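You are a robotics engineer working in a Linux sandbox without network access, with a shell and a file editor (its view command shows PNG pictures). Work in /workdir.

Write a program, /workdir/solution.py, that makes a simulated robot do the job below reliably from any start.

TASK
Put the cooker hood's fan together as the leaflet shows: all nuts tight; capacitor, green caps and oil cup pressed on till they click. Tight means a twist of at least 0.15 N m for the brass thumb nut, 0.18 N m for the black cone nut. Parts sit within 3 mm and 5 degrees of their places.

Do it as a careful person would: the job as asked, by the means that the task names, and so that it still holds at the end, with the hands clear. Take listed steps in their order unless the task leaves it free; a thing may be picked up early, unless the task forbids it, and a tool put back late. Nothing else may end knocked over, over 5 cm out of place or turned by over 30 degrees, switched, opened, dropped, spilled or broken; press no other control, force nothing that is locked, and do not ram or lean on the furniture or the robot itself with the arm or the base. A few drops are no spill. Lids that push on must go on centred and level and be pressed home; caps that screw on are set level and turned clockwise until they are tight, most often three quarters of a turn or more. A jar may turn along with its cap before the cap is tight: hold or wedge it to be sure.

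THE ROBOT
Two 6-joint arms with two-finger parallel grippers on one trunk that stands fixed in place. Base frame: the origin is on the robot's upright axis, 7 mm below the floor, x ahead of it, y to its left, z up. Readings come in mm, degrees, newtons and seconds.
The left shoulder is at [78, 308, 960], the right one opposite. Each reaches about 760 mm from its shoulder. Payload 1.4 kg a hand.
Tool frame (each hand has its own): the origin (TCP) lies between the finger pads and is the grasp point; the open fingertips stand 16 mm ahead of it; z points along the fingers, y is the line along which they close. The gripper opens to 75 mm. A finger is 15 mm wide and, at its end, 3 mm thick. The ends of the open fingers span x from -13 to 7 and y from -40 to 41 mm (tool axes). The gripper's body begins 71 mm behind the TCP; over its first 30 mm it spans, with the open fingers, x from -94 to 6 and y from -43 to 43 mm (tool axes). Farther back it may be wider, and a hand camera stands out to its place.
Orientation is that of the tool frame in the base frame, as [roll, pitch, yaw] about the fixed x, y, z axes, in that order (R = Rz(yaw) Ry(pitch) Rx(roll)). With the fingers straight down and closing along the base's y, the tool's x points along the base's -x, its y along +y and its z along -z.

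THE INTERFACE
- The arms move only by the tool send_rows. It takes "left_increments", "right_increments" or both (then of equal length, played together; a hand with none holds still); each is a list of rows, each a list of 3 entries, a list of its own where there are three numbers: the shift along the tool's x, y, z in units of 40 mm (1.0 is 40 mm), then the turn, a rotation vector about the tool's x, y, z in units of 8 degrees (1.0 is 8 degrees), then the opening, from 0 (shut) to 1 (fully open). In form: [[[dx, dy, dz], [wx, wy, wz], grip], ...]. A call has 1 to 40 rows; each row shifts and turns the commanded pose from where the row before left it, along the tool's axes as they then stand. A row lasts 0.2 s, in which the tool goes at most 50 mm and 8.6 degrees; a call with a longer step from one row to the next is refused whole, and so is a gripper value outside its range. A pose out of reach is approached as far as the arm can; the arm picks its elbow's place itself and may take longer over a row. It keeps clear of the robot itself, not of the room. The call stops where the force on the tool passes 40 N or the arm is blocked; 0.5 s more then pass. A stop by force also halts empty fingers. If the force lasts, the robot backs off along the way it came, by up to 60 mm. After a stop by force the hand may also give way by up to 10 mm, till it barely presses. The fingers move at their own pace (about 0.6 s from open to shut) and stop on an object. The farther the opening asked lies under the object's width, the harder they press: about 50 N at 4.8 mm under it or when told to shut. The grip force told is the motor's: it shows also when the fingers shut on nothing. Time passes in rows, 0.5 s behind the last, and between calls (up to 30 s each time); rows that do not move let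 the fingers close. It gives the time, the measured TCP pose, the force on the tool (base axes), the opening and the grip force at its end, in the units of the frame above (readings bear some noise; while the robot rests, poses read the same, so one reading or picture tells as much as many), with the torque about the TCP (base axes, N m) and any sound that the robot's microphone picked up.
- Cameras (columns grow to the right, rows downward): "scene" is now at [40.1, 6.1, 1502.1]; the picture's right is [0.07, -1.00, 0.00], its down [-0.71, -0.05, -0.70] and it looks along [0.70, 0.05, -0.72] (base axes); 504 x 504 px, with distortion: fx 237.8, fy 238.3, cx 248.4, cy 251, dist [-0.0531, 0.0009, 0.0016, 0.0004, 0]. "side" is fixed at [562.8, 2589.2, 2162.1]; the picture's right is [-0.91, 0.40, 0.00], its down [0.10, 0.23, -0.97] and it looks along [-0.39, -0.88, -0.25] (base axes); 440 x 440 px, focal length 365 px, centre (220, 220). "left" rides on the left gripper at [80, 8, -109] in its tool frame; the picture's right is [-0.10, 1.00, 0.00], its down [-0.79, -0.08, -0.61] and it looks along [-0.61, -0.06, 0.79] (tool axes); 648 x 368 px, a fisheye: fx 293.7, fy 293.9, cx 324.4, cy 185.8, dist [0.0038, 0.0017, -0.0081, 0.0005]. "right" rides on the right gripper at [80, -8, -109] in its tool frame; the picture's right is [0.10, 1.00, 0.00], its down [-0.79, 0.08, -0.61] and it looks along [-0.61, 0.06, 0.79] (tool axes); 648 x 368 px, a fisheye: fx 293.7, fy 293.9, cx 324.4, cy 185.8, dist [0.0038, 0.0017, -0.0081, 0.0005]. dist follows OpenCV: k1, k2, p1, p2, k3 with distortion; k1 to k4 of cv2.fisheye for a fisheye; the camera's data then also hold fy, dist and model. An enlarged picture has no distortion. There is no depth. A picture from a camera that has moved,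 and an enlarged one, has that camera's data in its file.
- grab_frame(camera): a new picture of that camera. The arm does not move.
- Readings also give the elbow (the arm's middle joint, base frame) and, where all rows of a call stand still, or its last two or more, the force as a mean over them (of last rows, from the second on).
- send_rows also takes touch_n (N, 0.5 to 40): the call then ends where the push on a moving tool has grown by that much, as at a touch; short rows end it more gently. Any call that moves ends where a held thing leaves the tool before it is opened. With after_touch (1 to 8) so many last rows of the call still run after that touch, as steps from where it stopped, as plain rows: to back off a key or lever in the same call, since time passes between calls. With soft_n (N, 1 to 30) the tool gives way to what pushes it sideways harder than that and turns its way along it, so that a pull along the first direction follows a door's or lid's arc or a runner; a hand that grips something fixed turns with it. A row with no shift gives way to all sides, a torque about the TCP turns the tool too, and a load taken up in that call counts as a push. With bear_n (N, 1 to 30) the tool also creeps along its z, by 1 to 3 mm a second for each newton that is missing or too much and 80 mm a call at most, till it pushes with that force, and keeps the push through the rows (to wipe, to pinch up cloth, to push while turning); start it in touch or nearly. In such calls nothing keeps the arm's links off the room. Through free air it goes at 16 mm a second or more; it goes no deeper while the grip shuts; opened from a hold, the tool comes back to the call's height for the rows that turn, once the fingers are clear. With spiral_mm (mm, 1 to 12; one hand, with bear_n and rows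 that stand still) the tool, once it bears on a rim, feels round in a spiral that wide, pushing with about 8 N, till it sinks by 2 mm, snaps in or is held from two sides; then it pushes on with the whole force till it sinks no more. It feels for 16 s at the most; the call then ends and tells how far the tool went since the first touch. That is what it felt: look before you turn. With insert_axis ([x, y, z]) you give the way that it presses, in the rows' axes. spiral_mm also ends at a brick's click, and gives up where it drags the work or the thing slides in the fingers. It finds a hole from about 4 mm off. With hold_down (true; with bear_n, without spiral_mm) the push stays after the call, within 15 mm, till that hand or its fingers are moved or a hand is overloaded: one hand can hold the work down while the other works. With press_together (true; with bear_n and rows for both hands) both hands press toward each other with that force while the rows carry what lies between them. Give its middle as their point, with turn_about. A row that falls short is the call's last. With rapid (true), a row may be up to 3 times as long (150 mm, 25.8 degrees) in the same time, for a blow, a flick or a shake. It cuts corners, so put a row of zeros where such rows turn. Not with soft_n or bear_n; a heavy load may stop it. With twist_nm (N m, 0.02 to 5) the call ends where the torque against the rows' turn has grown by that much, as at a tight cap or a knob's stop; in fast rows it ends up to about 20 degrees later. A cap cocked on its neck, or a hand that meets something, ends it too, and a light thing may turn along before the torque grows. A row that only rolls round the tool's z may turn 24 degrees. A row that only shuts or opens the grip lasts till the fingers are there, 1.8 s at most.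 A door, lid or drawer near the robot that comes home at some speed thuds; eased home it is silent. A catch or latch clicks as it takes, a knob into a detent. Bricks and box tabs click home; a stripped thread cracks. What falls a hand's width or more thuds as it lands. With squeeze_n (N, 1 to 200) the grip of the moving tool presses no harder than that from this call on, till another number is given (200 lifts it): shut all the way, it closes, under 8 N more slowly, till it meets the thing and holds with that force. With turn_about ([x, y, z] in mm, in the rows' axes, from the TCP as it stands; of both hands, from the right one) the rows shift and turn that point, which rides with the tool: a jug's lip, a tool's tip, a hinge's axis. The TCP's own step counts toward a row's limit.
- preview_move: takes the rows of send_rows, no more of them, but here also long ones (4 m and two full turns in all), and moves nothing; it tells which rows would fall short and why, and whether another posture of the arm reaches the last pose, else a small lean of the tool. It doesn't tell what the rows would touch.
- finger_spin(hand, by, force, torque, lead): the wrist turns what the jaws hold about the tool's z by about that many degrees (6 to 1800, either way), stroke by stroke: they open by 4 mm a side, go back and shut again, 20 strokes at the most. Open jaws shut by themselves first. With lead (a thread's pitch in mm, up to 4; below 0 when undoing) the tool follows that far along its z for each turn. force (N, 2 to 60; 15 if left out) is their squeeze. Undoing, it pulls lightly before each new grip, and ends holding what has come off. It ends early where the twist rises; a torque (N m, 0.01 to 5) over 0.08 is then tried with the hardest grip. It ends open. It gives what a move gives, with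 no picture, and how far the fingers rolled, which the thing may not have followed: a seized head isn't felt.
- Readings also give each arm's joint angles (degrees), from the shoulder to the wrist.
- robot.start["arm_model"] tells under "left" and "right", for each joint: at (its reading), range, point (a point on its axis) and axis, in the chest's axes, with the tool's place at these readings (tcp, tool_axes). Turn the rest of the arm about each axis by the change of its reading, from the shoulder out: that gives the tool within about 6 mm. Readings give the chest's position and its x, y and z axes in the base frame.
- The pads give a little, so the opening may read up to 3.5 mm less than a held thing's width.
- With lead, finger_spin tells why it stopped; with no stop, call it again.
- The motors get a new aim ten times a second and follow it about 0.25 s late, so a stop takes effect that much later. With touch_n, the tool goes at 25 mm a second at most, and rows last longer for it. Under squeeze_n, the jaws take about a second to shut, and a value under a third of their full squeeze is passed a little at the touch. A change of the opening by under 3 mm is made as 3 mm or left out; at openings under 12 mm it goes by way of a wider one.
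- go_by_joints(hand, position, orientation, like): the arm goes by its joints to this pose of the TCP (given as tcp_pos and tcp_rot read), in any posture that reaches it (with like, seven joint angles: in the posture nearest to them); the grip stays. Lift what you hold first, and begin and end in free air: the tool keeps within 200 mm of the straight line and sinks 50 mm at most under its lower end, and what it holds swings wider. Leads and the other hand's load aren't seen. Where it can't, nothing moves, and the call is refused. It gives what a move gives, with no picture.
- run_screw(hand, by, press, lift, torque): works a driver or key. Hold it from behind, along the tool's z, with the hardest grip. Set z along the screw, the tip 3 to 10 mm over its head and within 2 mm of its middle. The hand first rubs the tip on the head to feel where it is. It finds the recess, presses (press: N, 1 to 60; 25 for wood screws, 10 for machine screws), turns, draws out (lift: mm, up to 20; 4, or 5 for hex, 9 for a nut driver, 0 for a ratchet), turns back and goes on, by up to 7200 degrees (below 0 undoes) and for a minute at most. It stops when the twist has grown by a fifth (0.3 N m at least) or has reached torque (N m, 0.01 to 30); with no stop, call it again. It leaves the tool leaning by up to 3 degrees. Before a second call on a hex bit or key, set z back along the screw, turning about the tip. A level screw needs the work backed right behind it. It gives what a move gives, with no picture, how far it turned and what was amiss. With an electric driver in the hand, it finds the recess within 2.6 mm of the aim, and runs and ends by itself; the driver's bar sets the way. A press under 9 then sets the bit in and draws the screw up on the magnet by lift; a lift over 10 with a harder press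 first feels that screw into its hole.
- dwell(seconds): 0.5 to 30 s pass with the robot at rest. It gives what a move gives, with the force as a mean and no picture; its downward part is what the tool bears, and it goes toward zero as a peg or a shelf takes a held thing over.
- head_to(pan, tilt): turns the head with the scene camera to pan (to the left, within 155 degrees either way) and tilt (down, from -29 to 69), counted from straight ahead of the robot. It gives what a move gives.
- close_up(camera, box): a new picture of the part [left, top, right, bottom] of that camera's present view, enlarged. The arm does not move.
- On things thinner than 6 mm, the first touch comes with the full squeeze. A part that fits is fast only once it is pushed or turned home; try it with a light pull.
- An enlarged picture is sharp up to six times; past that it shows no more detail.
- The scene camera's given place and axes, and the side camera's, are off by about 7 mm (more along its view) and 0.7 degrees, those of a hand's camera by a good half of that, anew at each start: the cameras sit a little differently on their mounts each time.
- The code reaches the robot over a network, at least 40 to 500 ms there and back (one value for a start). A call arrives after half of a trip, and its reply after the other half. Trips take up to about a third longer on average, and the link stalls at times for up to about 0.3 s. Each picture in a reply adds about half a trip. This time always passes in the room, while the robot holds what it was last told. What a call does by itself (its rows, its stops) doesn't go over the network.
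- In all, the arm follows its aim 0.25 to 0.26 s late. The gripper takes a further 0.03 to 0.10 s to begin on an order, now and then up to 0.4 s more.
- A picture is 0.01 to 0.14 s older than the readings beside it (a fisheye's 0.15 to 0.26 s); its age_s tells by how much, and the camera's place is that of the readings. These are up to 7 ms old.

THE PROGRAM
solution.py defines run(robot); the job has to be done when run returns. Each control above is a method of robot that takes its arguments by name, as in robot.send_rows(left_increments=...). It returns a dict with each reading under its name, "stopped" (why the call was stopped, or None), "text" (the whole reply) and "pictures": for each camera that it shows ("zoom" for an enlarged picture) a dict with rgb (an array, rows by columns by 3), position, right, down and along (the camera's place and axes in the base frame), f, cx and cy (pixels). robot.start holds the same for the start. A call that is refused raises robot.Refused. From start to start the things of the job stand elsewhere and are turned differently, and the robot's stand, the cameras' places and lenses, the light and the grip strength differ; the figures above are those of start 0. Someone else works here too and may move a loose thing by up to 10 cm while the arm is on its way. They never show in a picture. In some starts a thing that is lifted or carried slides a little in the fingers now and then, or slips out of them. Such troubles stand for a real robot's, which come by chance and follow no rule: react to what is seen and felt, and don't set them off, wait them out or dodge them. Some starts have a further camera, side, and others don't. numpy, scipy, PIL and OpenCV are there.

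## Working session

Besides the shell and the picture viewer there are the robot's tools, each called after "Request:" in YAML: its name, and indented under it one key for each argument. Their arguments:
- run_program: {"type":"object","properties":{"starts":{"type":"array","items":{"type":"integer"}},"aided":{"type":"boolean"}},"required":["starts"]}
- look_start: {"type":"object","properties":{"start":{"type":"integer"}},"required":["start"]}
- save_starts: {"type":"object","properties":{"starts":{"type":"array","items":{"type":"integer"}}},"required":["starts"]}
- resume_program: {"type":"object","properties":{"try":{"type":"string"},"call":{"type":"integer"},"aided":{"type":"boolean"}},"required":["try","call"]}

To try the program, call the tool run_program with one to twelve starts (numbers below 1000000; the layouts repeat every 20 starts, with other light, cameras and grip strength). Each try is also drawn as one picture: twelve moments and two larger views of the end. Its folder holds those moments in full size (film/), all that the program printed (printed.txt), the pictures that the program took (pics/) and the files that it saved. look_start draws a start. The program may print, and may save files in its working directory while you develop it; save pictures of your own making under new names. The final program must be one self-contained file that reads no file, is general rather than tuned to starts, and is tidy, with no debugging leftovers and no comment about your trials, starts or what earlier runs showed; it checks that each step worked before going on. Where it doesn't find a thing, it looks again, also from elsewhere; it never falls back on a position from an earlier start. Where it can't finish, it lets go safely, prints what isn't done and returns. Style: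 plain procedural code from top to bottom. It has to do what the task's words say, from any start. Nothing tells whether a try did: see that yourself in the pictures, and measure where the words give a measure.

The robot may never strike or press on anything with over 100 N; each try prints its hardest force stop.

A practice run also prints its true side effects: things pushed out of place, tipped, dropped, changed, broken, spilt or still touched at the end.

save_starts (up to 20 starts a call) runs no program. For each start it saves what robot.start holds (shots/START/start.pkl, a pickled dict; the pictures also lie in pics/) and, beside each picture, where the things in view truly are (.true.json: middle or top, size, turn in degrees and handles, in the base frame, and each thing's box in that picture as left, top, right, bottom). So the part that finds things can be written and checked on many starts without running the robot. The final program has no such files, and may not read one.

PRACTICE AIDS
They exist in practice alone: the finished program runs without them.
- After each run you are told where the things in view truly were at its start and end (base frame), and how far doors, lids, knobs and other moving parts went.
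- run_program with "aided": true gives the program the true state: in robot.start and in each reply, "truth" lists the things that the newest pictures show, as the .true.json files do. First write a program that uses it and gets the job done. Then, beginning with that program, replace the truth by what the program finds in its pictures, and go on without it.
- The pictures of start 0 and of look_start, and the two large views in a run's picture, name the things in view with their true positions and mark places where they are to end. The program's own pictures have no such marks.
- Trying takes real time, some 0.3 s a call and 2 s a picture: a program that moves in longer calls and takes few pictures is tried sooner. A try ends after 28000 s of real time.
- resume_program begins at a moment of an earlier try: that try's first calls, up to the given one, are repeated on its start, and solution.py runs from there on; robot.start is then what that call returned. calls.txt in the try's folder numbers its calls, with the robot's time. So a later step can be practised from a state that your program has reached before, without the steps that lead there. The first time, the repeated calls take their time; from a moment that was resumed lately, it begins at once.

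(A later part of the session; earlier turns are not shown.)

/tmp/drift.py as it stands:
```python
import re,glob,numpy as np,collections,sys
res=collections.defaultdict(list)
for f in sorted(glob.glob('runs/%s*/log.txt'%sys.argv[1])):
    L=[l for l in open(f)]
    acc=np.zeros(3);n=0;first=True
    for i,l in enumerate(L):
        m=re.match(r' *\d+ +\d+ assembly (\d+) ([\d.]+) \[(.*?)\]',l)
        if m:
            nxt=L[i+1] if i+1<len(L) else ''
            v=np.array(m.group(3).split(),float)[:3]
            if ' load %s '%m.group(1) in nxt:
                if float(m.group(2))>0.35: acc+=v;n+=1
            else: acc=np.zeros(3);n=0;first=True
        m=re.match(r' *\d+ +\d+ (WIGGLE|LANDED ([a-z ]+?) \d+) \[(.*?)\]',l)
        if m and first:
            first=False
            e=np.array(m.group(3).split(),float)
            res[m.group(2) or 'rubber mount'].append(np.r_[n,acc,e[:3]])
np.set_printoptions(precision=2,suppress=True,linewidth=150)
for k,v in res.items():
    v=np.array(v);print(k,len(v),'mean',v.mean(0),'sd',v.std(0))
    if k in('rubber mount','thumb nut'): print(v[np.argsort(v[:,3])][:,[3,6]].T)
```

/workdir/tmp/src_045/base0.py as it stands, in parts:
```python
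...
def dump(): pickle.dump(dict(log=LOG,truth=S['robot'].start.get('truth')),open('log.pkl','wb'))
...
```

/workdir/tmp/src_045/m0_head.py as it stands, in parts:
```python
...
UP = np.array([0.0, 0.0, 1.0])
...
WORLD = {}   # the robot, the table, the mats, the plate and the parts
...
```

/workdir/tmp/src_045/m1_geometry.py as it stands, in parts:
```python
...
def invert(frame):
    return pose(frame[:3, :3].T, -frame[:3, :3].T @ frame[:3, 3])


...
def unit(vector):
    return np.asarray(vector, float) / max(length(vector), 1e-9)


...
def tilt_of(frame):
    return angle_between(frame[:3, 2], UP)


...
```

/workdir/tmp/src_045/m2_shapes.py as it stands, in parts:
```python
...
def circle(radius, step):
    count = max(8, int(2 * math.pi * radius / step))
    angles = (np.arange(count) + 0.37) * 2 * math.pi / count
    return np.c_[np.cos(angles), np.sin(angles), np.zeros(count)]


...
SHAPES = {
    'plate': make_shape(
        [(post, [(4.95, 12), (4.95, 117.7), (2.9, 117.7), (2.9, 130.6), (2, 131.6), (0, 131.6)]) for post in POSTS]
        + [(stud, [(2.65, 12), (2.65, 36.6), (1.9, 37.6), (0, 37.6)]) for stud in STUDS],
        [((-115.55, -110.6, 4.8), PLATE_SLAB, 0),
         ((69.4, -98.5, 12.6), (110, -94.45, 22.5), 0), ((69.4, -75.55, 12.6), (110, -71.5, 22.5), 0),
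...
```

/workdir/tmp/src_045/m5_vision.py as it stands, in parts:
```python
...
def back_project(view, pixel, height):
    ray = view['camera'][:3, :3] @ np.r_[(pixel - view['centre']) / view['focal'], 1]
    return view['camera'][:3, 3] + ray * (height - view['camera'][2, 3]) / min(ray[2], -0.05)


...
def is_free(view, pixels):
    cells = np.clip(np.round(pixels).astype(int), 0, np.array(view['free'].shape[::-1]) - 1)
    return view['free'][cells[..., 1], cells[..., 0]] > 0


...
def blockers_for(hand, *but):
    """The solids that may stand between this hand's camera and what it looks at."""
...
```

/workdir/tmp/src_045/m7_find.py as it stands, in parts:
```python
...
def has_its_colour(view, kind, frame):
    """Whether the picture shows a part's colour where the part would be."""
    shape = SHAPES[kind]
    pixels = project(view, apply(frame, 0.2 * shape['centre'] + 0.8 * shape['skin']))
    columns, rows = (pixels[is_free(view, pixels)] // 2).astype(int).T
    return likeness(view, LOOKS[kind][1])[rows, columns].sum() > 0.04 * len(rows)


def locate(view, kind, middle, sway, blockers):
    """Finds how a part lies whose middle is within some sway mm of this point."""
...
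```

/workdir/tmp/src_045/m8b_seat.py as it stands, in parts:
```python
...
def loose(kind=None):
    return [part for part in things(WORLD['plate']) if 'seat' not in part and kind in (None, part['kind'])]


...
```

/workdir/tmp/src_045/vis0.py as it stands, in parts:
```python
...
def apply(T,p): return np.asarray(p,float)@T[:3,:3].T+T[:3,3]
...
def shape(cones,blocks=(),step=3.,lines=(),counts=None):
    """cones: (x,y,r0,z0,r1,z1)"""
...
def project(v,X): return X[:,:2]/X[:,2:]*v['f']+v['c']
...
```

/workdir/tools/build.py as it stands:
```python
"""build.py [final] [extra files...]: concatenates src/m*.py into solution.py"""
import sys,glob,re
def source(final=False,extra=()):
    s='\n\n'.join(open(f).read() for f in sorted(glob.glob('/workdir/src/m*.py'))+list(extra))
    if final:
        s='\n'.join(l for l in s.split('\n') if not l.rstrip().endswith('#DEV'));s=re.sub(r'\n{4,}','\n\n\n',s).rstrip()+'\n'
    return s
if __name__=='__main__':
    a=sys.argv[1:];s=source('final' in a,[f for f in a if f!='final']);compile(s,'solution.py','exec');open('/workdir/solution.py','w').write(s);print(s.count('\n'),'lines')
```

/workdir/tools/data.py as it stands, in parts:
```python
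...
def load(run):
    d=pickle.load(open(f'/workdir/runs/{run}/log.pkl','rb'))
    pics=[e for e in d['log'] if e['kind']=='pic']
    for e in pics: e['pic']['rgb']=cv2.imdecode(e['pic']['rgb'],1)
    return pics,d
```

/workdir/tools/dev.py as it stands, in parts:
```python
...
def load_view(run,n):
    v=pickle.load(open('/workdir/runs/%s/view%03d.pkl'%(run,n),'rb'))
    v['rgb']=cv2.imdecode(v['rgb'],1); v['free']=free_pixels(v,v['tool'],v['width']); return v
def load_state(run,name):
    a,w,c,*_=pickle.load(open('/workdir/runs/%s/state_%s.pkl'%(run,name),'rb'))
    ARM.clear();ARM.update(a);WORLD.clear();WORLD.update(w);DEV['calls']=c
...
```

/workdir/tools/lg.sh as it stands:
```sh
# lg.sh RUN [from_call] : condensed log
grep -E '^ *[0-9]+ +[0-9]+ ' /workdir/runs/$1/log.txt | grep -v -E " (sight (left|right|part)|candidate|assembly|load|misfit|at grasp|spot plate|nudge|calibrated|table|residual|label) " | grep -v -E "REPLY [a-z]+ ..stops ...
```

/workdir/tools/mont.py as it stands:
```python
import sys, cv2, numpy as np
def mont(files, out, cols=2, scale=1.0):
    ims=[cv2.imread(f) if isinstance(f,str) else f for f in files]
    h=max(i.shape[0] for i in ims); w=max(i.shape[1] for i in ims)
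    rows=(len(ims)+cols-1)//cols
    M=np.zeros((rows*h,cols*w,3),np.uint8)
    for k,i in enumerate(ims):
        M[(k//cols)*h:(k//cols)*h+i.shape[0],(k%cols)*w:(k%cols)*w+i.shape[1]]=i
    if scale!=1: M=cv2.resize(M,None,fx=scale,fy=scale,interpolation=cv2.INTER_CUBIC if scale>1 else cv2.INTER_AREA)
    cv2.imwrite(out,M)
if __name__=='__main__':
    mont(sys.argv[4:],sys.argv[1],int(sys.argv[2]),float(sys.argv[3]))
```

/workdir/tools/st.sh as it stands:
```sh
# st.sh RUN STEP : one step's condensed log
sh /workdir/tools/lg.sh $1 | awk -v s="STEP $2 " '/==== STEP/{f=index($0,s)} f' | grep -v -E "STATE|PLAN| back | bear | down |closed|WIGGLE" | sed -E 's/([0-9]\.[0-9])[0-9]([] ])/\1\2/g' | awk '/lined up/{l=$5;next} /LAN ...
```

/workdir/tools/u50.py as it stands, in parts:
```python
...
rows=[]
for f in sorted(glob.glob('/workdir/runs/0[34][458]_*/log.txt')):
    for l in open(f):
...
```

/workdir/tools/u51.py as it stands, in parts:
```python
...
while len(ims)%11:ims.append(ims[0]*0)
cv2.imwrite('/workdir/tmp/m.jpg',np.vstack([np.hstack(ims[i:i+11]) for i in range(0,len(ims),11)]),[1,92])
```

```bash
cd /workdir && cat > tools/u52.py <<'E'
from dev import *
import re
rows=pickle.load(open('/workdir/tmp/ends.pkl','rb'))
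out=[]
for run,kind,hand,n,score,tilt in rows:
    if not os.path.exists('/workdir/runs/%s/view%03d.pkl'%(run,n)): continue
    load_state(run,'plate' if os.path.exists('/workdir/runs/%s/state_plate.pkl'%run) else 'stock'); WORLD['slack']=0; v=load_view(run,n)
    mid=back_project(v,np.array(v['rgb'].shape[1::-1])/2,WORLD['table']+8+SHAPES[kind]['centre'][2])
    f=locate(v,kind,mid,5,blockers_for(hand,*loose(kind)))
    if f['score']>0.6 and has_its_colour(v,kind,f['pose']): out.append((run,kind,n,f))
pickle.dump(out,open('/workdir/tmp/ends2.pkl','wb'));print(len(out))
E
cd tools && time python3 u52.py
cat > u53.py <<'E'
from dev import *
out=pickle.load(open('/workdir/tmp/ends2.pkl','rb'))
load_state(out[0][0],'stock')
ims=[]
def measure(view,kind,frame,bore):
    eye=apply(invert(frame),view['camera'][:3,3])
    z=12*(eye[2]>6)
    ring=circle(10,1)
    radii=bore+np.arange(-1,3.01,0.1)
    px=project(view,apply(frame,ring[:,None]*radii[:,None]+z*UP)).astype(np.float32)
    im=np.log(cv2.remap(cv2.GaussianBlur(view['rgb'].mean(axis=2),(0,0),1),px,None,cv2.INTER_LINEAR)+8)
    ok=is_free(view,px).all(axis=1)
    d=im[ok][:,14:18].mean(1)-im[ok][:,25:31].mean(1)
    e=im[ok][:,34:38].mean(1)-im[ok][:,25:31].mean(1)
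    return np.abs(d).mean(),np.abs(e).mean(),ok.mean(),abs(unit(eye-z*UP)[2]),z
for run,kind,n,f in out:
    v=load_view(run,n); bore=3.5 if kind[0]=='r' else 4.4
    m=measure(v,kind,f['pose'],bore)
    g=np.arange(-7,7,0.125);x,y=np.meshgrid(g,g)
    px=project(v,apply(f['pose'],np.dstack([x,y,x*0+m[4]]))).astype(np.float32)
    im=cv2.remap(v['rgb'].mean(axis=2),px,None,cv2.INTER_LINEAR);im=np.uint8(np.clip(128+160*np.log((im+8)/(np.median(im)+8)),0,255))
    im=cv2.cvtColor(im,8);cv2.putText(im,'%s %d %s%d'%(run[-3:],n,kind[0],tilt_of(f['pose'])),(1,10),0,0.38,(0,255,255),1);cv2.putText(im,'%.3f %.3f %.1f'%(m[0],m[1],m[3]),(1,108),0,0.38,(0,255,255),1)
    ims.append((m[0] if m[0]==m[0] else 9,tilt_of(f['pose']),im))
ims.sort(key=lambda a:(a[1]<45,-a[0]));ims=[i[2] for i in ims][:75]
while len(ims)%15:ims.append(ims[0]*0)
cv2.imwrite('/workdir/tmp/m.jpg',np.vstack([np.hstack(ims[i:i+15]) for i in range(0,len(ims),15)]),[1,92])
E
python3 u53.py
```

```text
Traceback (most recent call last):
  File "/workdir/tools/u52.py", line 7, in <module>
    load_state(run,'plate' if os.path.exists('/workdir/runs/%s/state_plate.pkl'%run) else 'stock'); WORLD['slack']=0; v=load_view(run,n)
    ~~~~~~~~~~^^^^^^^^^^^^^^^^^^^^^^^^^^^^^^^^^^^^^^^^^^^^^^^^^^^^^^^^^^^^^^^^^^^^^^^^^^^^^^^^^^^^
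  File "/workdir/tools/dev.py", line 13, in load_state
    a,w,c,*_=pickle.load(open('/workdir/runs/%s/state_%s.pkl'%(run,name),'rb'))
                         ~~~~^^^^^^^^^^^^^^^^^^^^^^^^^^^^^^^^^^^^^^^^^^^^^^^^^
FileNotFoundError: [Errno 2] No such file or directory: '/workdir/runs/044_start122/state_stock.pkl'

real	0m51.957s
user	0m50.566s
sys	0m0.651s
Traceback (most recent call last):
  File "/workdir/tools/u53.py", line 2, in <module>
    out=pickle.load(open('/workdir/tmp/ends2.pkl','rb'))
                    ~~~~^^^^^^^^^^^^^^^^^^^^^^^^^^^^^^^
FileNotFoundError: [Errno 2] No such file or directory: '/workdir/tmp/ends2.pkl'
```

View /workdir/tmp/m.jpg

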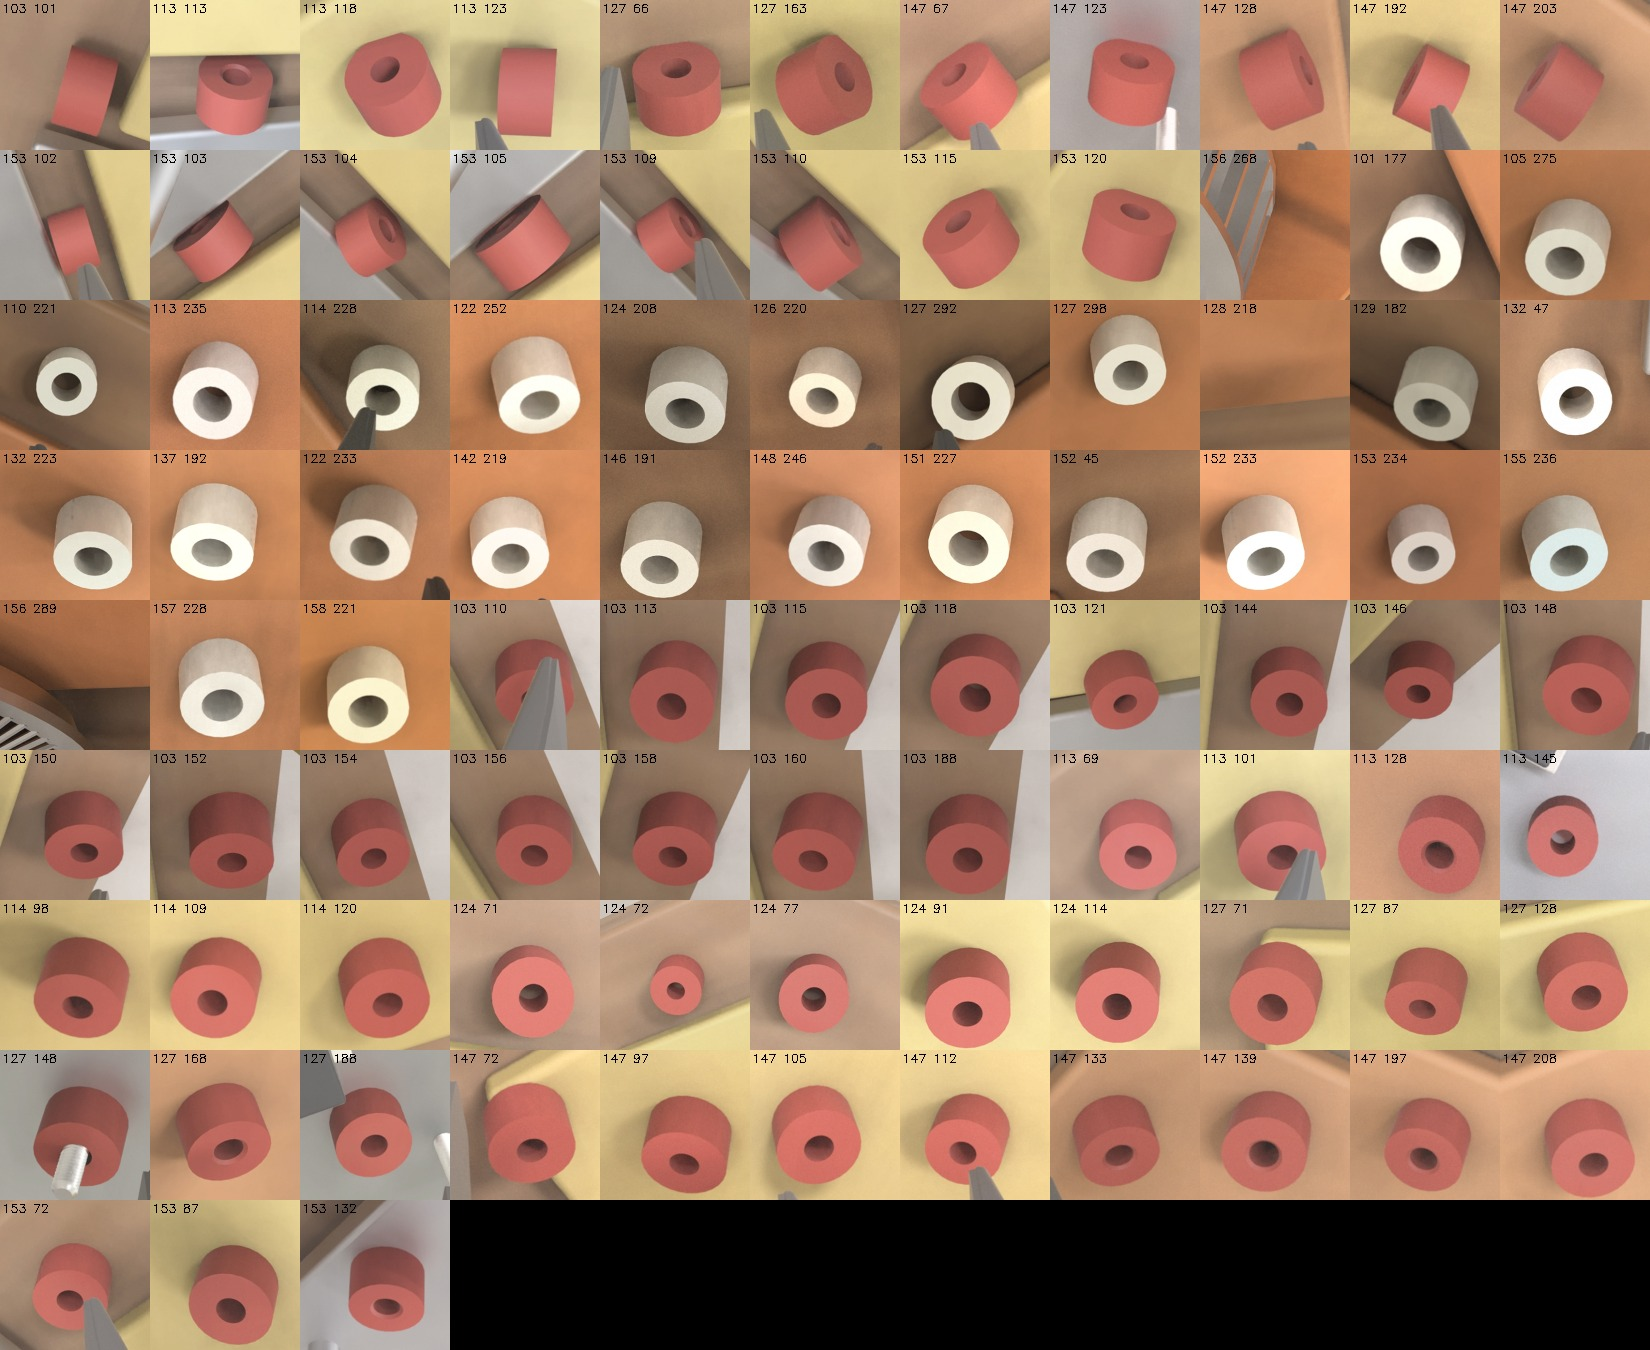

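```bash
cd /workdir/tools && rm -f ../tmp/m.jpg && sed -i "s/    if not os.path.exists('\/workdir\/runs\/%s\/view/    if run[:3] not in ('034','038','045') or not os.path.exists('\/workdir\/runs\/%s\/view/" u52.py && python3 u52.py && python3 u53.py 2>&1 | tail -3
```

```text
181
  return np.abs(d).mean(),np.abs(e).mean(),ok.mean(),abs(unit(eye-z*UP)[2]),z
numpy/_core/_methods.py:144: RuntimeWarning: invalid value encountered in scalar divide
  ret = ret.dtype.type(ret / rcount)
```

View /workdir/tmp/m.jpg

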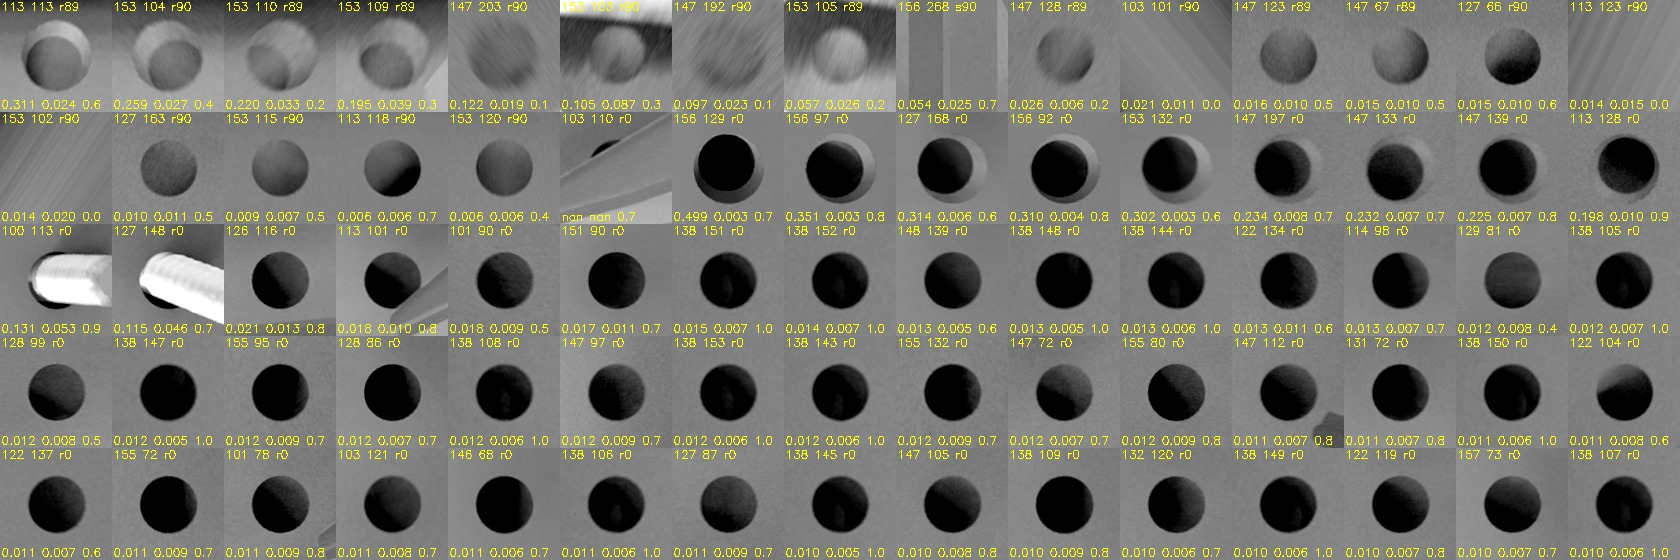

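```bash
cd /workdir && for st in 1 2 3; do sh tools/st.sh 045_start156 $st 130 | grep -v -E "lined up|STATE" | head -40; done; python3 - <<'E'
import glob,json
for s in (16,):
    L={}
    for f in glob.glob('/workdir/shots/%d/pics/*.true.json'%s):
        for t in json.load(open(f))['things']:L[t['name'],tuple(t['centre'])]=t
    print(s,[t for t in L.values() if 'mount' in t['name']])
E
python3 /tmp/drift.py 045; for r in runs/045*; do sh tools/lg.sh $(basename $r) 2>/dev/null| grep -E "LANDED rubber" | awk -v r=$r '{gsub(/[\[\]]/,""); printf "%s:%.1f,%.1f,%.1f ", substr(r,15),$6,$7,$8}'; echo; done
```

```text
185 ==== STEP 1 rubber mount
187 inspect rubber mount left 67 0.8 0.1 [1.4 1.1 -0.2]
187 PICK left rubber mount (30, 12, 0) [395.1 258.8 741.2]
224 LANDED rubber mount 77 [0.0 0.4 8.5 0.2 -0.4 -0.0] [-4.7 3. 2.7] miss 0.3
228 PUSHED [0.2 0.2 24.9 0.5 -0.1 -0. ]
232 SEAT rubber mount 80 0.8 [0.4 61.4 12.0] 0.17
232 ==== STEP 2 rubber mount
234 inspect rubber mount left 81 0.9 0.3 [1.2 -0.0 0.8]
234 PICK left rubber mount (15, 18, 0) [441.9 401.8 751.4 ]
244 REPLY left ['stopped in row 15 (left hand): the held thing left the tool; the commanded pose is now the measured one']
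245 BUMP left [5.9 3.9 5.9 -0.0 -0.9 0.5]
245 LOST rubber mount 0.0 17.4
252 inspect impeller right 86 0.7 0.2 [0.3 -0.2 1.7]
255 inspect rubber mount left 87 0.2 91.7 [4.6 -1.5 6.8]
264 inspect impeller right 91 0.7 0.1 [0.9 0.9 0.6]
267 inspect rubber mount left 92 0.7 0.1 [0.3 -0.5 -0.3 ]
267 PICK left rubber mount (30, 18, 0) [536.5 97.2 752.4]
281 inspect motor right 95 0.7 0.2 [-0.6 -0.5 0.9]
283 inspect impeller right 96 0.7 0.2 [-0.3 -2.4 -0.9 ]
286 inspect rubber mount left 97 0.7 0.2 [0.1 -1.8 -0.9]
286 PICK left rubber mount (30, 18, 0) [537.8 95.8 752.5]
348 LANDED rubber mount 110 [3.2 -0.7 3.9 -1.9 4.8 0.0] [0.8 -0.7 7.5] miss 1.2
373 LANDED rubber mount 118 [-0.4 -1.8 4.6 -2.3 5.7 0.0] [-4. 0.7 8.8] miss 0.2
385 SET DOWN left [437.2 373.5 750.9] 0.0
396 inspect rubber mount left 129 0.8 0.1 [-2.1 1.2 -0.3]
396 PICK left rubber mount (15, 18, 0) [426.4 373.0 751.1]
448 LANDED rubber mount 142 [1.2 -0.0 2.5 -1.2 -2.7 0. ] [-3.1 1.4 6.5] miss 0.5
472 LANDED rubber mount 150 [-0.3 0.1 8.9 -0.7 -0.7 0. ] [-1.7 1. 2.1] miss 0.5
476 PUSHED [0.0 0.5 24.7 -0.3 0.0 0. ]
480 SEAT rubber mount 153 0.8 [-53.9 -30.6 12.2 ] 0.27
480 ==== STEP 3 rubber mount
482 inspect rubber mount left 154 0.9 0.1 [6.1 -1.9 1.3]
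482 PICK left rubber mount (345, 30, 0) [647.2 296.7 751.5]
526 LANDED rubber mount 166 [0.8 0.5 7.2 -0.1 -0.1 0. ] [-2. 1.8 0.9] miss 0.6
530 PUSHED [0.2 0.6 24.3 0.0 0.3 -0. ]
534 SEAT rubber mount 169 0.8 [54.4 -30.4 12.6] 0.34
16 [{'name': 'rubber mount', 'centre': [410.0, 255.0, 755.0], 'size': [20.0, 20.0, 12.0], 'yaw': -114.0, 'tilt': 0, 'foot_top_z': [749.0, 761.0], 'box': [210, 178, 225, 195]}, {'name': 'rubber mount', 'centre': [656.0, 293.0, 765.0], 'size': [20.0, 20.0, 12.0], 'yaw': 126.0, 'tilt': 0, 'foot_top_z': [759.0, 771.0], 'box': [271, 290, 282, 302]}, {'name': 'rubber mount', 'centre': [457.0, 399.0, 765.0], 'size': [20.0, 20.0, 12.0], 'yaw': -92.0, 'tilt': 0, 'foot_top_z': [759.0, 771.0], 'box': [313, 205, 327, 221]}]
capacitor 12 mean [ 4.17 -1.26 -0.74 -1.72 -0.89 -0.    1.46] sd [0.69 0.91 0.72 1.07 1.22 0.7  1.12]
rubber mount 45 mean [ 3.58 -0.87 -0.15 -0.56  1.24 -0.47  4.81] sd [0.91 0.77 0.74 0.53 1.97 1.24 2.43]
[[-2.69 -1.94 -1.53 -1.12 -1.04 -0.95 -0.94 -0.85 -0.79 -0.78 -0.76 -0.76 -0.75 -0.71 -0.69 -0.69 -0.62 -0.61 -0.61 -0.54 -0.54 -0.46 -0.45 -0.44
  -0.44 -0.43 -0.43 -0.4  -0.39 -0.36 -0.32 -0.3  -0.28 -0.27 -0.25 -0.21 -0.2  -0.19 -0.1  -0.01 -0.01  0.05  0.09  0.26  0.46]
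 [ 5.96  6.57  8.5   3.85  7.27  8.6   3.8   3.36  3.29  2.42 10.32  3.88  3.2   3.73  3.28  6.76  4.96  3.67  4.78  3.65  3.28  3.32  3.83  3.66
   4.66  4.11  3.42  7.86  3.61  3.33  2.56  4.02  2.78  3.02  2.42  7.12  2.94  2.89  8.97 10.94  3.66  4.34  2.38  3.48 12.11]]
motor 10 mean [ 3.5  -0.43 -0.06 -0.59  0.77  0.07 10.19] sd [1.02 0.43 0.42 0.24 0.16 0.42 1.51]
thumb nut 30 mean [ 3.07 -0.68 -0.22 -0.48  0.3  -0.22  2.98] sd [1.03 0.59 0.99 0.6  0.52 0.56 0.6 ]
[[-1.75 -1.47 -1.24 -1.13 -0.93 -0.85 -0.84 -0.82 -0.76 -0.76 -0.75 -0.73 -0.64 -0.63 -0.56 -0.48 -0.46 -0.46 -0.45 -0.43 -0.43 -0.31 -0.21 -0.1
  -0.05  0.19  0.39  0.55  0.65  1.09]
 [ 2.43  3.26  3.4   2.91  2.65  3.64  2.41  3.78  2.63  3.72  2.78  2.34  3.2   2.56  3.53  2.64  2.29  3.12  3.38  1.99  2.22  2.09  4.57  3.66
   2.29  3.19  3.07  3.2   3.53  3.06]]
spacer 13 mean [ 3.   -0.69  0.15 -0.74  0.93  0.17  6.41] sd [0.88 0.64 0.7  0.32 0.45 0.85 4.33]
impeller 9 mean [ 3.11 -0.3  -0.4  -0.55  0.41  0.23 10.34] sd [1.2  0.4  0.35 0.44 0.16 0.2  3.26]
cone nut 17 mean [ 3.12 -1.41 -0.24 -0.7  -0.31 -0.35  1.44] sd [1.13 0.62 0.44 0.52 1.49 1.56 1.9 ]
housing 6 mean [ 2.83 -0.49 -0.12 -0.27  0.59 -0.13 10.77] sd [0.69 0.24 0.39 0.44 0.33 0.64 1.85]
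green cap 18 mean [ 3.28 -0.62 -0.41 -0.47  0.75 -0.34  9.2 ] sd [0.93 0.8  0.7  0.5  0.7  0.42 1.05]
grease guard 6 mean [ 2.67 -0.55 -0.21 -0.71  0.88  0.38  7.02] sd [0.75 0.38 0.47 0.39 0.72 0.69 0.58]
oil cup 6 mean [ 2.33 -1.3  -0.31 -0.92  0.39  0.28 10.92] sd [0.47 0.39 0.76 0.43 0.22 0.2  1.69]
142:1.1,-0.1,12.7 142:0.4,0.4,8.4 142:1.0,1.3,14.8 

146:0.6,0.5,12.1 146:0.8,0.5,8.3 146:1.0,1.1,9.7 
147:-0.5,1.8,3.4 147:-1.1,-1.1,17.4 147:6.7,-3.3,5.6 147:5.5,-0.5,4.2 147:4.5,-2.7,4.6 147:5.6,-2.7,4.2 147:4.4,-4.6,4.4 147:6.4,-5.4,4.4 147:5.8,-0.2,4.1 
148:0.5,0.2,12.1 148:-0.2,0.4,11.7 148:0.8,0.3,6.8 
151:0.2,-0.4,7.9 151:0.2,0.7,12.0 151:0.9,-0.8,6.6 
152:-1.9,0.4,7.1 152:-0.1,-0.0,6.1 152:0.7,1.9,8.0 152:-0.4,0.3,10.9 
153:-0.2,0.1,15.4 153:0.1,-0.0,10.0 153:0.7,0.7,3.1 153:-0.0,0.1,8.6 
155:1.3,0.7,11.4 155:-4.5,11.0,4.2 155:0.1,0.5,7.0 155:0.7,0.9,9.6 
156:0.0,0.4,8.5 156:3.2,-0.8,4.0 156:-0.4,-1.9,4.7 156:1.3,-0.0,2.6 156:-0.4,0.1,9.0 156:0.9,0.6,7.3 
157:0.7,-0.0,12.1 157:0.2,-0.3,10.3 157:0.7,-0.2,10.9 
158:-0.3,0.5,14.2 158:0.2,-0.2,5.8 158:0.7,0.3,6.9 
```

```bash
cd /workdir && grep -H -E "LOST" runs/03[0-9]*/log.txt runs/045*/log.txt | sed -E 's/ +/ /g; s/\/log.txt//' | cut -c6-90; echo; grep -H -E "at grasp" runs/045*/log.txt | sed -E 's/[][]/ /g; s/\/log.txt:/ /; s/ +/ /g' | awk '{d=sqrt($6*$6+$7*$7+$8*$8); if(d>2.5)print}' | cut -c6-100; echo; for r in runs/045*; do echo -n "$(basename $r): "; grep "==== STEP" $r/log.txt | awk '{printf "%d ", $2-p; p=$2}'; echo; done; grep -H "REPLY" runs/045*/log.txt | grep -v "stops so far[^']*'.$" | sed -E 's/ +/ /g; s/\/log.txt//' | cut -c6-170 | head -30
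```

```text
034_start110:2514 1017 LOST housing 0.0 3.1
034_start113: 270 136 LOST capacitor 0.0 31.1
034_start113:2698 1379 LOST green cap 0.0 11.9
038_start137:1939 982 LOST housing 4.8 2.3
045_start147: 560 345 LOST rubber mount 0.0 18.5
045_start148: 753 433 LOST motor 0.0 51.0
045_start151:1155 660 LOST thumb nut 0.0 20.2
045_start151:2060 1132 LOST cone nut 29.7 25.8
045_start153: 706 347 LOST rubber mount 0.0 17.1
045_start155: 489 281 LOST rubber mount 0.0 17.5
045_start156: 487 245 LOST rubber mount 0.0 17.4
045_start157:1418 730 LOST thumb nut 0.0 21.7

045_start142 2047 1072 at grasp -1.58 -1.01 -2.85 0.06 0.52 1.24 
045_start147 514 320 at grasp -1.22 2.1 -25.65 1.51 0.45 -2.6 
045_start147 695 416 at grasp 5.99 -2.88 0.52 0.03 -0.79 -0.64 
045_start147 729 437 at grasp 0.59 -3.72 0.42 0.91 0.29 1.62 
045_start148 342 162 at grasp -1.24 2.9 -3.91 0.16 0.22 -0.38 
045_start148 1506 752 at grasp 0.45 0.21 2.85 -0.55 -0.06 0.53 
045_start151 290 152 at grasp 1.32 -0.17 -2.24 0.59 -0.34 -0.15 
045_start151 1871 968 at grasp 0.42 0.32 2.71 -0.24 -0.08 0.06 
045_start155 1784 911 at grasp 0.69 -0.59 3.34 -1.47 0.18 1. 
045_start156 556 277 at grasp -10.36 2.89 -9.22 -0.14 2.68 0.15 
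045_start157 265 124 at grasp 4.19 1.15 -3.62 0.15 -0.8 0.11 
045_start157 303 145 at grasp 2.4 2.15 -2.46 -0.12 -0.54 0.19 
045_start157 1474 758 at grasp 0.29 2.29 -1.02 0.14 -0.16 0.68 
045_start157 1984 1024 at grasp -1.09 0.28 -2.37 -0.45 1.22 1.77 
045_start157 2542 1330 at grasp -1.11 0.9 -2.55 0.84 0.41 0.8 
045_start157 2632 1393 at grasp -1.75 1.09 -5.2 1.16 0.23 0.31 

045_start142: 113 105 54 43 42 62 128 107 165 46 40 92 61 45 40 42 51 
045_start145: 109 
045_start146: 113 67 42 41 41 46 94 103 114 40 38 
045_start147: 109 71 103 
045_start148: 110 166 37 48 51 89 119 118 98 79 42 116 95 51 53 42 41 
045_start151: 109 103 34 37 44 57 262 156 115 40 36 
045_start152: 128 93 111 34 40 36 126 80 93 37 44 83 52 55 43 52 67 
045_start153: 109 86 43 44 143 33 139 109 107 37 38 95 67 52 35 41 37 
045_start155: 110 95 57 117 41 39 101 105 144 87 47 
045_start156: 113 72 47 248 54 44 120 158 116 
045_start157: 109 90 41 41 47 50 193 107 220 50 62 98 56 45 107 64 57 
045_start158: 159 90 50 39 35 42 108 103 120 38 37 94 42 41 38 45 58 
045_start142: 373 212 REPLY right ['heard: snap']
045_start142:2075 1097 REPLY left ['heard: snap']
045_start142:2122 1137 REPLY left ['heard: snap']
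045_start142:2173 1179 REPLY left ['heard: snap']
045_start142:2291 1272 REPLY right ['heard: snap']
045_start145: 242 122 REPLY right ['the right forearm leant on something, up to 5 N']
045_start146: 332 174 REPLY right ['heard: snap']
045_start147: 312 174 REPLY right ['heard: snap']
045_start147: 559 344 REPLY left ['stopped in row 17 (left hand): the held thing left the tool; the commanded pose is now the measured one']
045_start148: 512 270 REPLY left ['heard: snap']
045_start148: 752 432 REPLY left ['stopped in row 7 (left hand): the held thing left the tool; the commanded pose is now the measured one']
045_start148:2455 1213 REPLY left ['heard: snap']
045_start148:2522 1266 REPLY left ['heard: snap']
045_start148:2577 1308 REPLY left ['heard: snap']
045_start148:2696 1388 REPLY right ['heard: snap']
045_start151: 364 206 REPLY right ['heard: snap']
045_start151:1154 659 REPLY left ['stopped in row 14 (left hand): the held thing left the tool; the commanded pose is now the measured one']
045_start151:2060 1131 REPLY right ['stops so far: 1, the hardest at 42 N', 'stopped in row 9 (right hand): the force on the tool passed its limit at 42 N (the readi
045_start152: 426 215 REPLY left ['heard: snap']
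045_start152: 498 271 REPLY left ['stops so far: 1, the hardest at 40 N', 'stopped in row 4 (left hand): the force on the tool passed its limit at 40 N (the readings
045_start153: 396 189 REPLY right ['heard: snap']
045_start153: 704 346 REPLY right ['heard: thud', 'stopped in row 18 (right hand): the held thing left the tool; the commanded pose is now the measured one']
045_start153:2504 1096 REPLY right ['heard: snap']
045_start153:2559 1131 REPLY left ['heard: snap']
045_start153:2621 1172 REPLY left ['heard: snap']
045_start153:2739 1245 REPLY right ['heard: snap']
045_start155: 360 199 REPLY right ['heard: snap']
045_start155: 488 280 REPLY left ['stopped in row 13 (left hand): the held thing left the tool; the commanded pose is now the measured one']
045_start156: 383 179 REPLY left ['heard: snap']
045_start156: 486 244 REPLY left ['stopped in row 15 (left hand): the held thing left the tool; the commanded pose is now the measured one']
```

```bash
cd /workdir && cat tools/u10.py | head -40; grep -h " inspect " runs/038*/log.txt runs/045*/log.txt | sed -E 's/.* inspect (.*) (left|right) [0-9]+ ([0-9.]+) .*/\1:\3/' | python3 -c "
import sys,collections
d=collections.defaultdict(list)
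for l in sys.stdin:
    k,v=l.strip().split(':');d[k].append(int(float(v)*100))
for k,v in d.items():print(k,len(v),*[x for x in sorted(v)][:36])
"; grep -h "candidate spacer" runs/045*/log.txt | awk '$2<110' | sed -E 's/ +/ /g' | cut -d']' -f2 | paste - - - 
```

```text
"""dry run of the planner, no robot"""
from dev import *
import dev
def fake_pick(hand,part,grasp):
    tool=picking_pose(part['kind'],part['pose'],grasp);ARM[hand]['opening']=ARM[hand]['width']=open_width(part['kind'],grasp)
    ok=travel(hand,joints_for(hand,shifted(tool,28*UP)));ARM[hand].update(part=part,hold=invert(tool)@part['pose']);OUT.append('%s%s%s%s'%(hand[0],grasp[1],'e'*is_endwise(part['kind'],grasp),'' if ok else '!'));return True
def fake_set(hand,frame):
    ok=travel(hand,joints_for(hand,shifted(frame@invert(ARM[hand]['hold']),22*UP),-3));p=ARM[hand]['part'];ARM[hand]['part']=None
    t=round(tilt_of(frame)/90);R=(swing(frame[:3,2],UP*(1-t)) if t!=1 else swing(frame[:3,2],frame[:3,2]*(1,1,0)))@frame[:3,:3];c=SHAPES[p['kind']]['centre'];m=apply(frame,c)
    m[2]=levels_near(m,1)[0]+resting_height(p['kind'],R);p['pose']=pose(R,m-R@c);OUT.append('v%d%s'%(tilt_of(frame),'' if ok else '!'))
def fake_put(hand,seat):
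    p=ARM[hand]['part'];q=joints_for(hand,over(seat,approach_height(p['kind'],seat))@invert(ARM[hand]['hold']),-3);ok=q is not None and travel(hand,q);ARM[hand]['part']=None;p['seat']=seat;p['home']=True;OUT.append(';' if ok else '!;');return True
def fake_follow(hand,path):ARM[hand]['q']=path[-1];return True
def fake_pull(handle,shift):
    g=handle_grasp(handle,shift)
    if g is None:OUT.append('nopull');return False
    f=plate_track(handle,shift)[-1];OUT.append('PULL %s h%d t%d %s %.0f'%(g[0][0],apply(g[1],PAD)[2]-WORLD['table'],180-tilt_of(g[1]),shift[:2].round(),difference(f,WORLD['plate']['pose'])[5]));WORLD['plate']['pose']=f;return True
dev.pick=fake_pick;dev.set_down=fake_set;dev.put_on=fake_put;dev.follow=fake_follow;dev.inspect=lambda p:True;dev.pull_plate=fake_pull;dev.note=lambda *a:None
for s in map(int,sys.argv[1:]):
    load_state('023_start%d'%s,'stock');OUT=[];t=time.time()
    W=WORLD;W['table']-=1.8;W['bench']=shifted(W['bench'],-1.8*UP);W['mats']=[(shifted(f,-1.8*UP),c) for f,c in W['mats']]
    for p in [W['plate']]+W['parts']:p['pose']=shifted(p['pose'],-1.8*UP)
    try:
        bring_plate()
        for k,(places,_,_) in ({} if os.environ.get('PULL') else STEPS).items():
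            OUT.append(k.split()[-1][:5].upper())
            for pl in places:
                h,p,g=fetch_and_put_on(k,pl)
                if k in SCREWED:p['goal']=p['seat'];h,t_,a=widest_stroke(p);OUT.append('S%s%d/%d'%(h[0],t_,a[0]-a[-1]))
    except RuntimeError as e:OUT.append(str(e))
    print(s,WORLD['plate']['pose'][:2,3].round(),'%.0fs'%(time.time()-t),' '.join(OUT),flush=True)
capacitor 68 5 62 65 70 70 73 74 77 79 80 80 80 80 81 81 81 81 81 82 82 82 83 83 83 83 83 84 84 85 85 85 85 85 85 85 86
rubber mount 123 0 0 1 5 14 16 28 32 35 70 71 71 72 73 73 73 73 74 75 75 75 76 76 77 77 77 78 78 79 79 79 80 80 80 80 80
housing 44 11 11 19 66 67 68 68 71 71 71 71 72 72 72 73 73 73 73 74 74 74 74 75 75 75 75 75 75 75 75 75 76 76 76 76 77
motor 33 7 66 66 67 67 67 68 69 69 70 70 70 70 71 71 71 71 71 71 71 71 72 72 72 72 72 72 72 73 73 73 73 74
thumb nut 70 11 28 35 36 44 47 47 49 49 50 52 52 52 53 53 53 54 54 54 55 55 55 55 56 56 56 56 56 56 56 56 56 56 57 57 57
spacer 43 4 8 14 33 37 46 51 52 55 55 56 56 56 56 56 56 56 56 57 57 59 66 67 78 78 79 81 84 84 85 85 88 89 90 91 93
impeller 30 53 65 65 66 66 67 67 67 67 68 69 69 69 69 69 70 71 72 72 72 73 73 73 74 74 75 75 75 75 75
cone nut 19 0 28 36 53 55 56 60 62 62 63 64 64 64 67 67 68 69 73 76
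green cap 47 22 63 71 72 73 77 77 78 79 80 81 82 82 83 83 83 84 84 84 84 85 85 85 85 85 85 85 85 86 86 86 86 86 86 87 87
grease guard 48 28 36 36 38 39 39 39 39 39 41 41 43 43 46 47 51 54 55 55 57 62 62 63 67 69 69 69 70 71 73 73 74 74 74 75 75
oil cup 13 65 67 68 72 76 77 77 78 79 79 82 83 86
 0.28 0.83 0.15	 0.23 0.34 90.03	 0.2 0.52 90.27
 0.26 0.87 0.26	 0.22 0.52 89.52	 0.21 0.35 28.49
 0.35 0.7 107.93	 0.31 0.0 90.15	 0.3 0.89 0.19
 0.37 0.73 25.67	 0.24 0.36 90.67	 0.23 0.38 90.98
 0.27 0.82 0.22	 0.24 0.6 102.93	 0.22 0.42 90.17
 0.23 0.89 0.08	 0.22 0.45 90.97	 0.21 0.43 90.69
 0.35 0.82 0.2	 0.25 0.46 89.77	 0.24 0.46 82.63
 0.29 0.86 0.09	 0.23 0.51 81.14	 0.21 0.56 37.38
 0.27 0.82 0.06	 0.26 0.48 41.02	 0.24 0.59 89.95
 0.23 0.43 90.31	 0.22 0.52 22.29	 0.22 0.64 38.43
 0.32 0.83 0.13	 0.23 0.31 20.43	 0.22 0.5 85.42
 0.29 0.78 0.43	 0.2 0.43 90.19	 0.2 0.51 82.04
```

```bash
cd /workdir && cat > /tmp/c.py <<'E'
import cv2,pickle,numpy as np
ims=[]
for run,n,box in (('045_start155',291,(170,190,480,500)),('045_start146',221,(175,120,485,430)),('045_start151',265,(175,125,485,435))):
    v=pickle.load(open('runs/%s/view%03d.pkl'%(run,n),'rb'));a=cv2.imdecode(v['rgb'],1)[:,:,::-1];b=cv2.imread('runs/%s/v%03d.jpg'%(run,n))
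    col=[]
    for im in (a,b):
        im=im[box[1]:box[3],box[0]:box[2]];im=np.uint8(255*np.clip(im/140.,0,1)**0.7);col.append(cv2.resize(im,(500,500),interpolation=cv2.INTER_CUBIC))
    ims.append(np.vstack(col))
cv2.imwrite('tmp/m.jpg',np.hstack(ims),[1,92])
E
python3 /tmp/c.py
```

```text
(no output)
```

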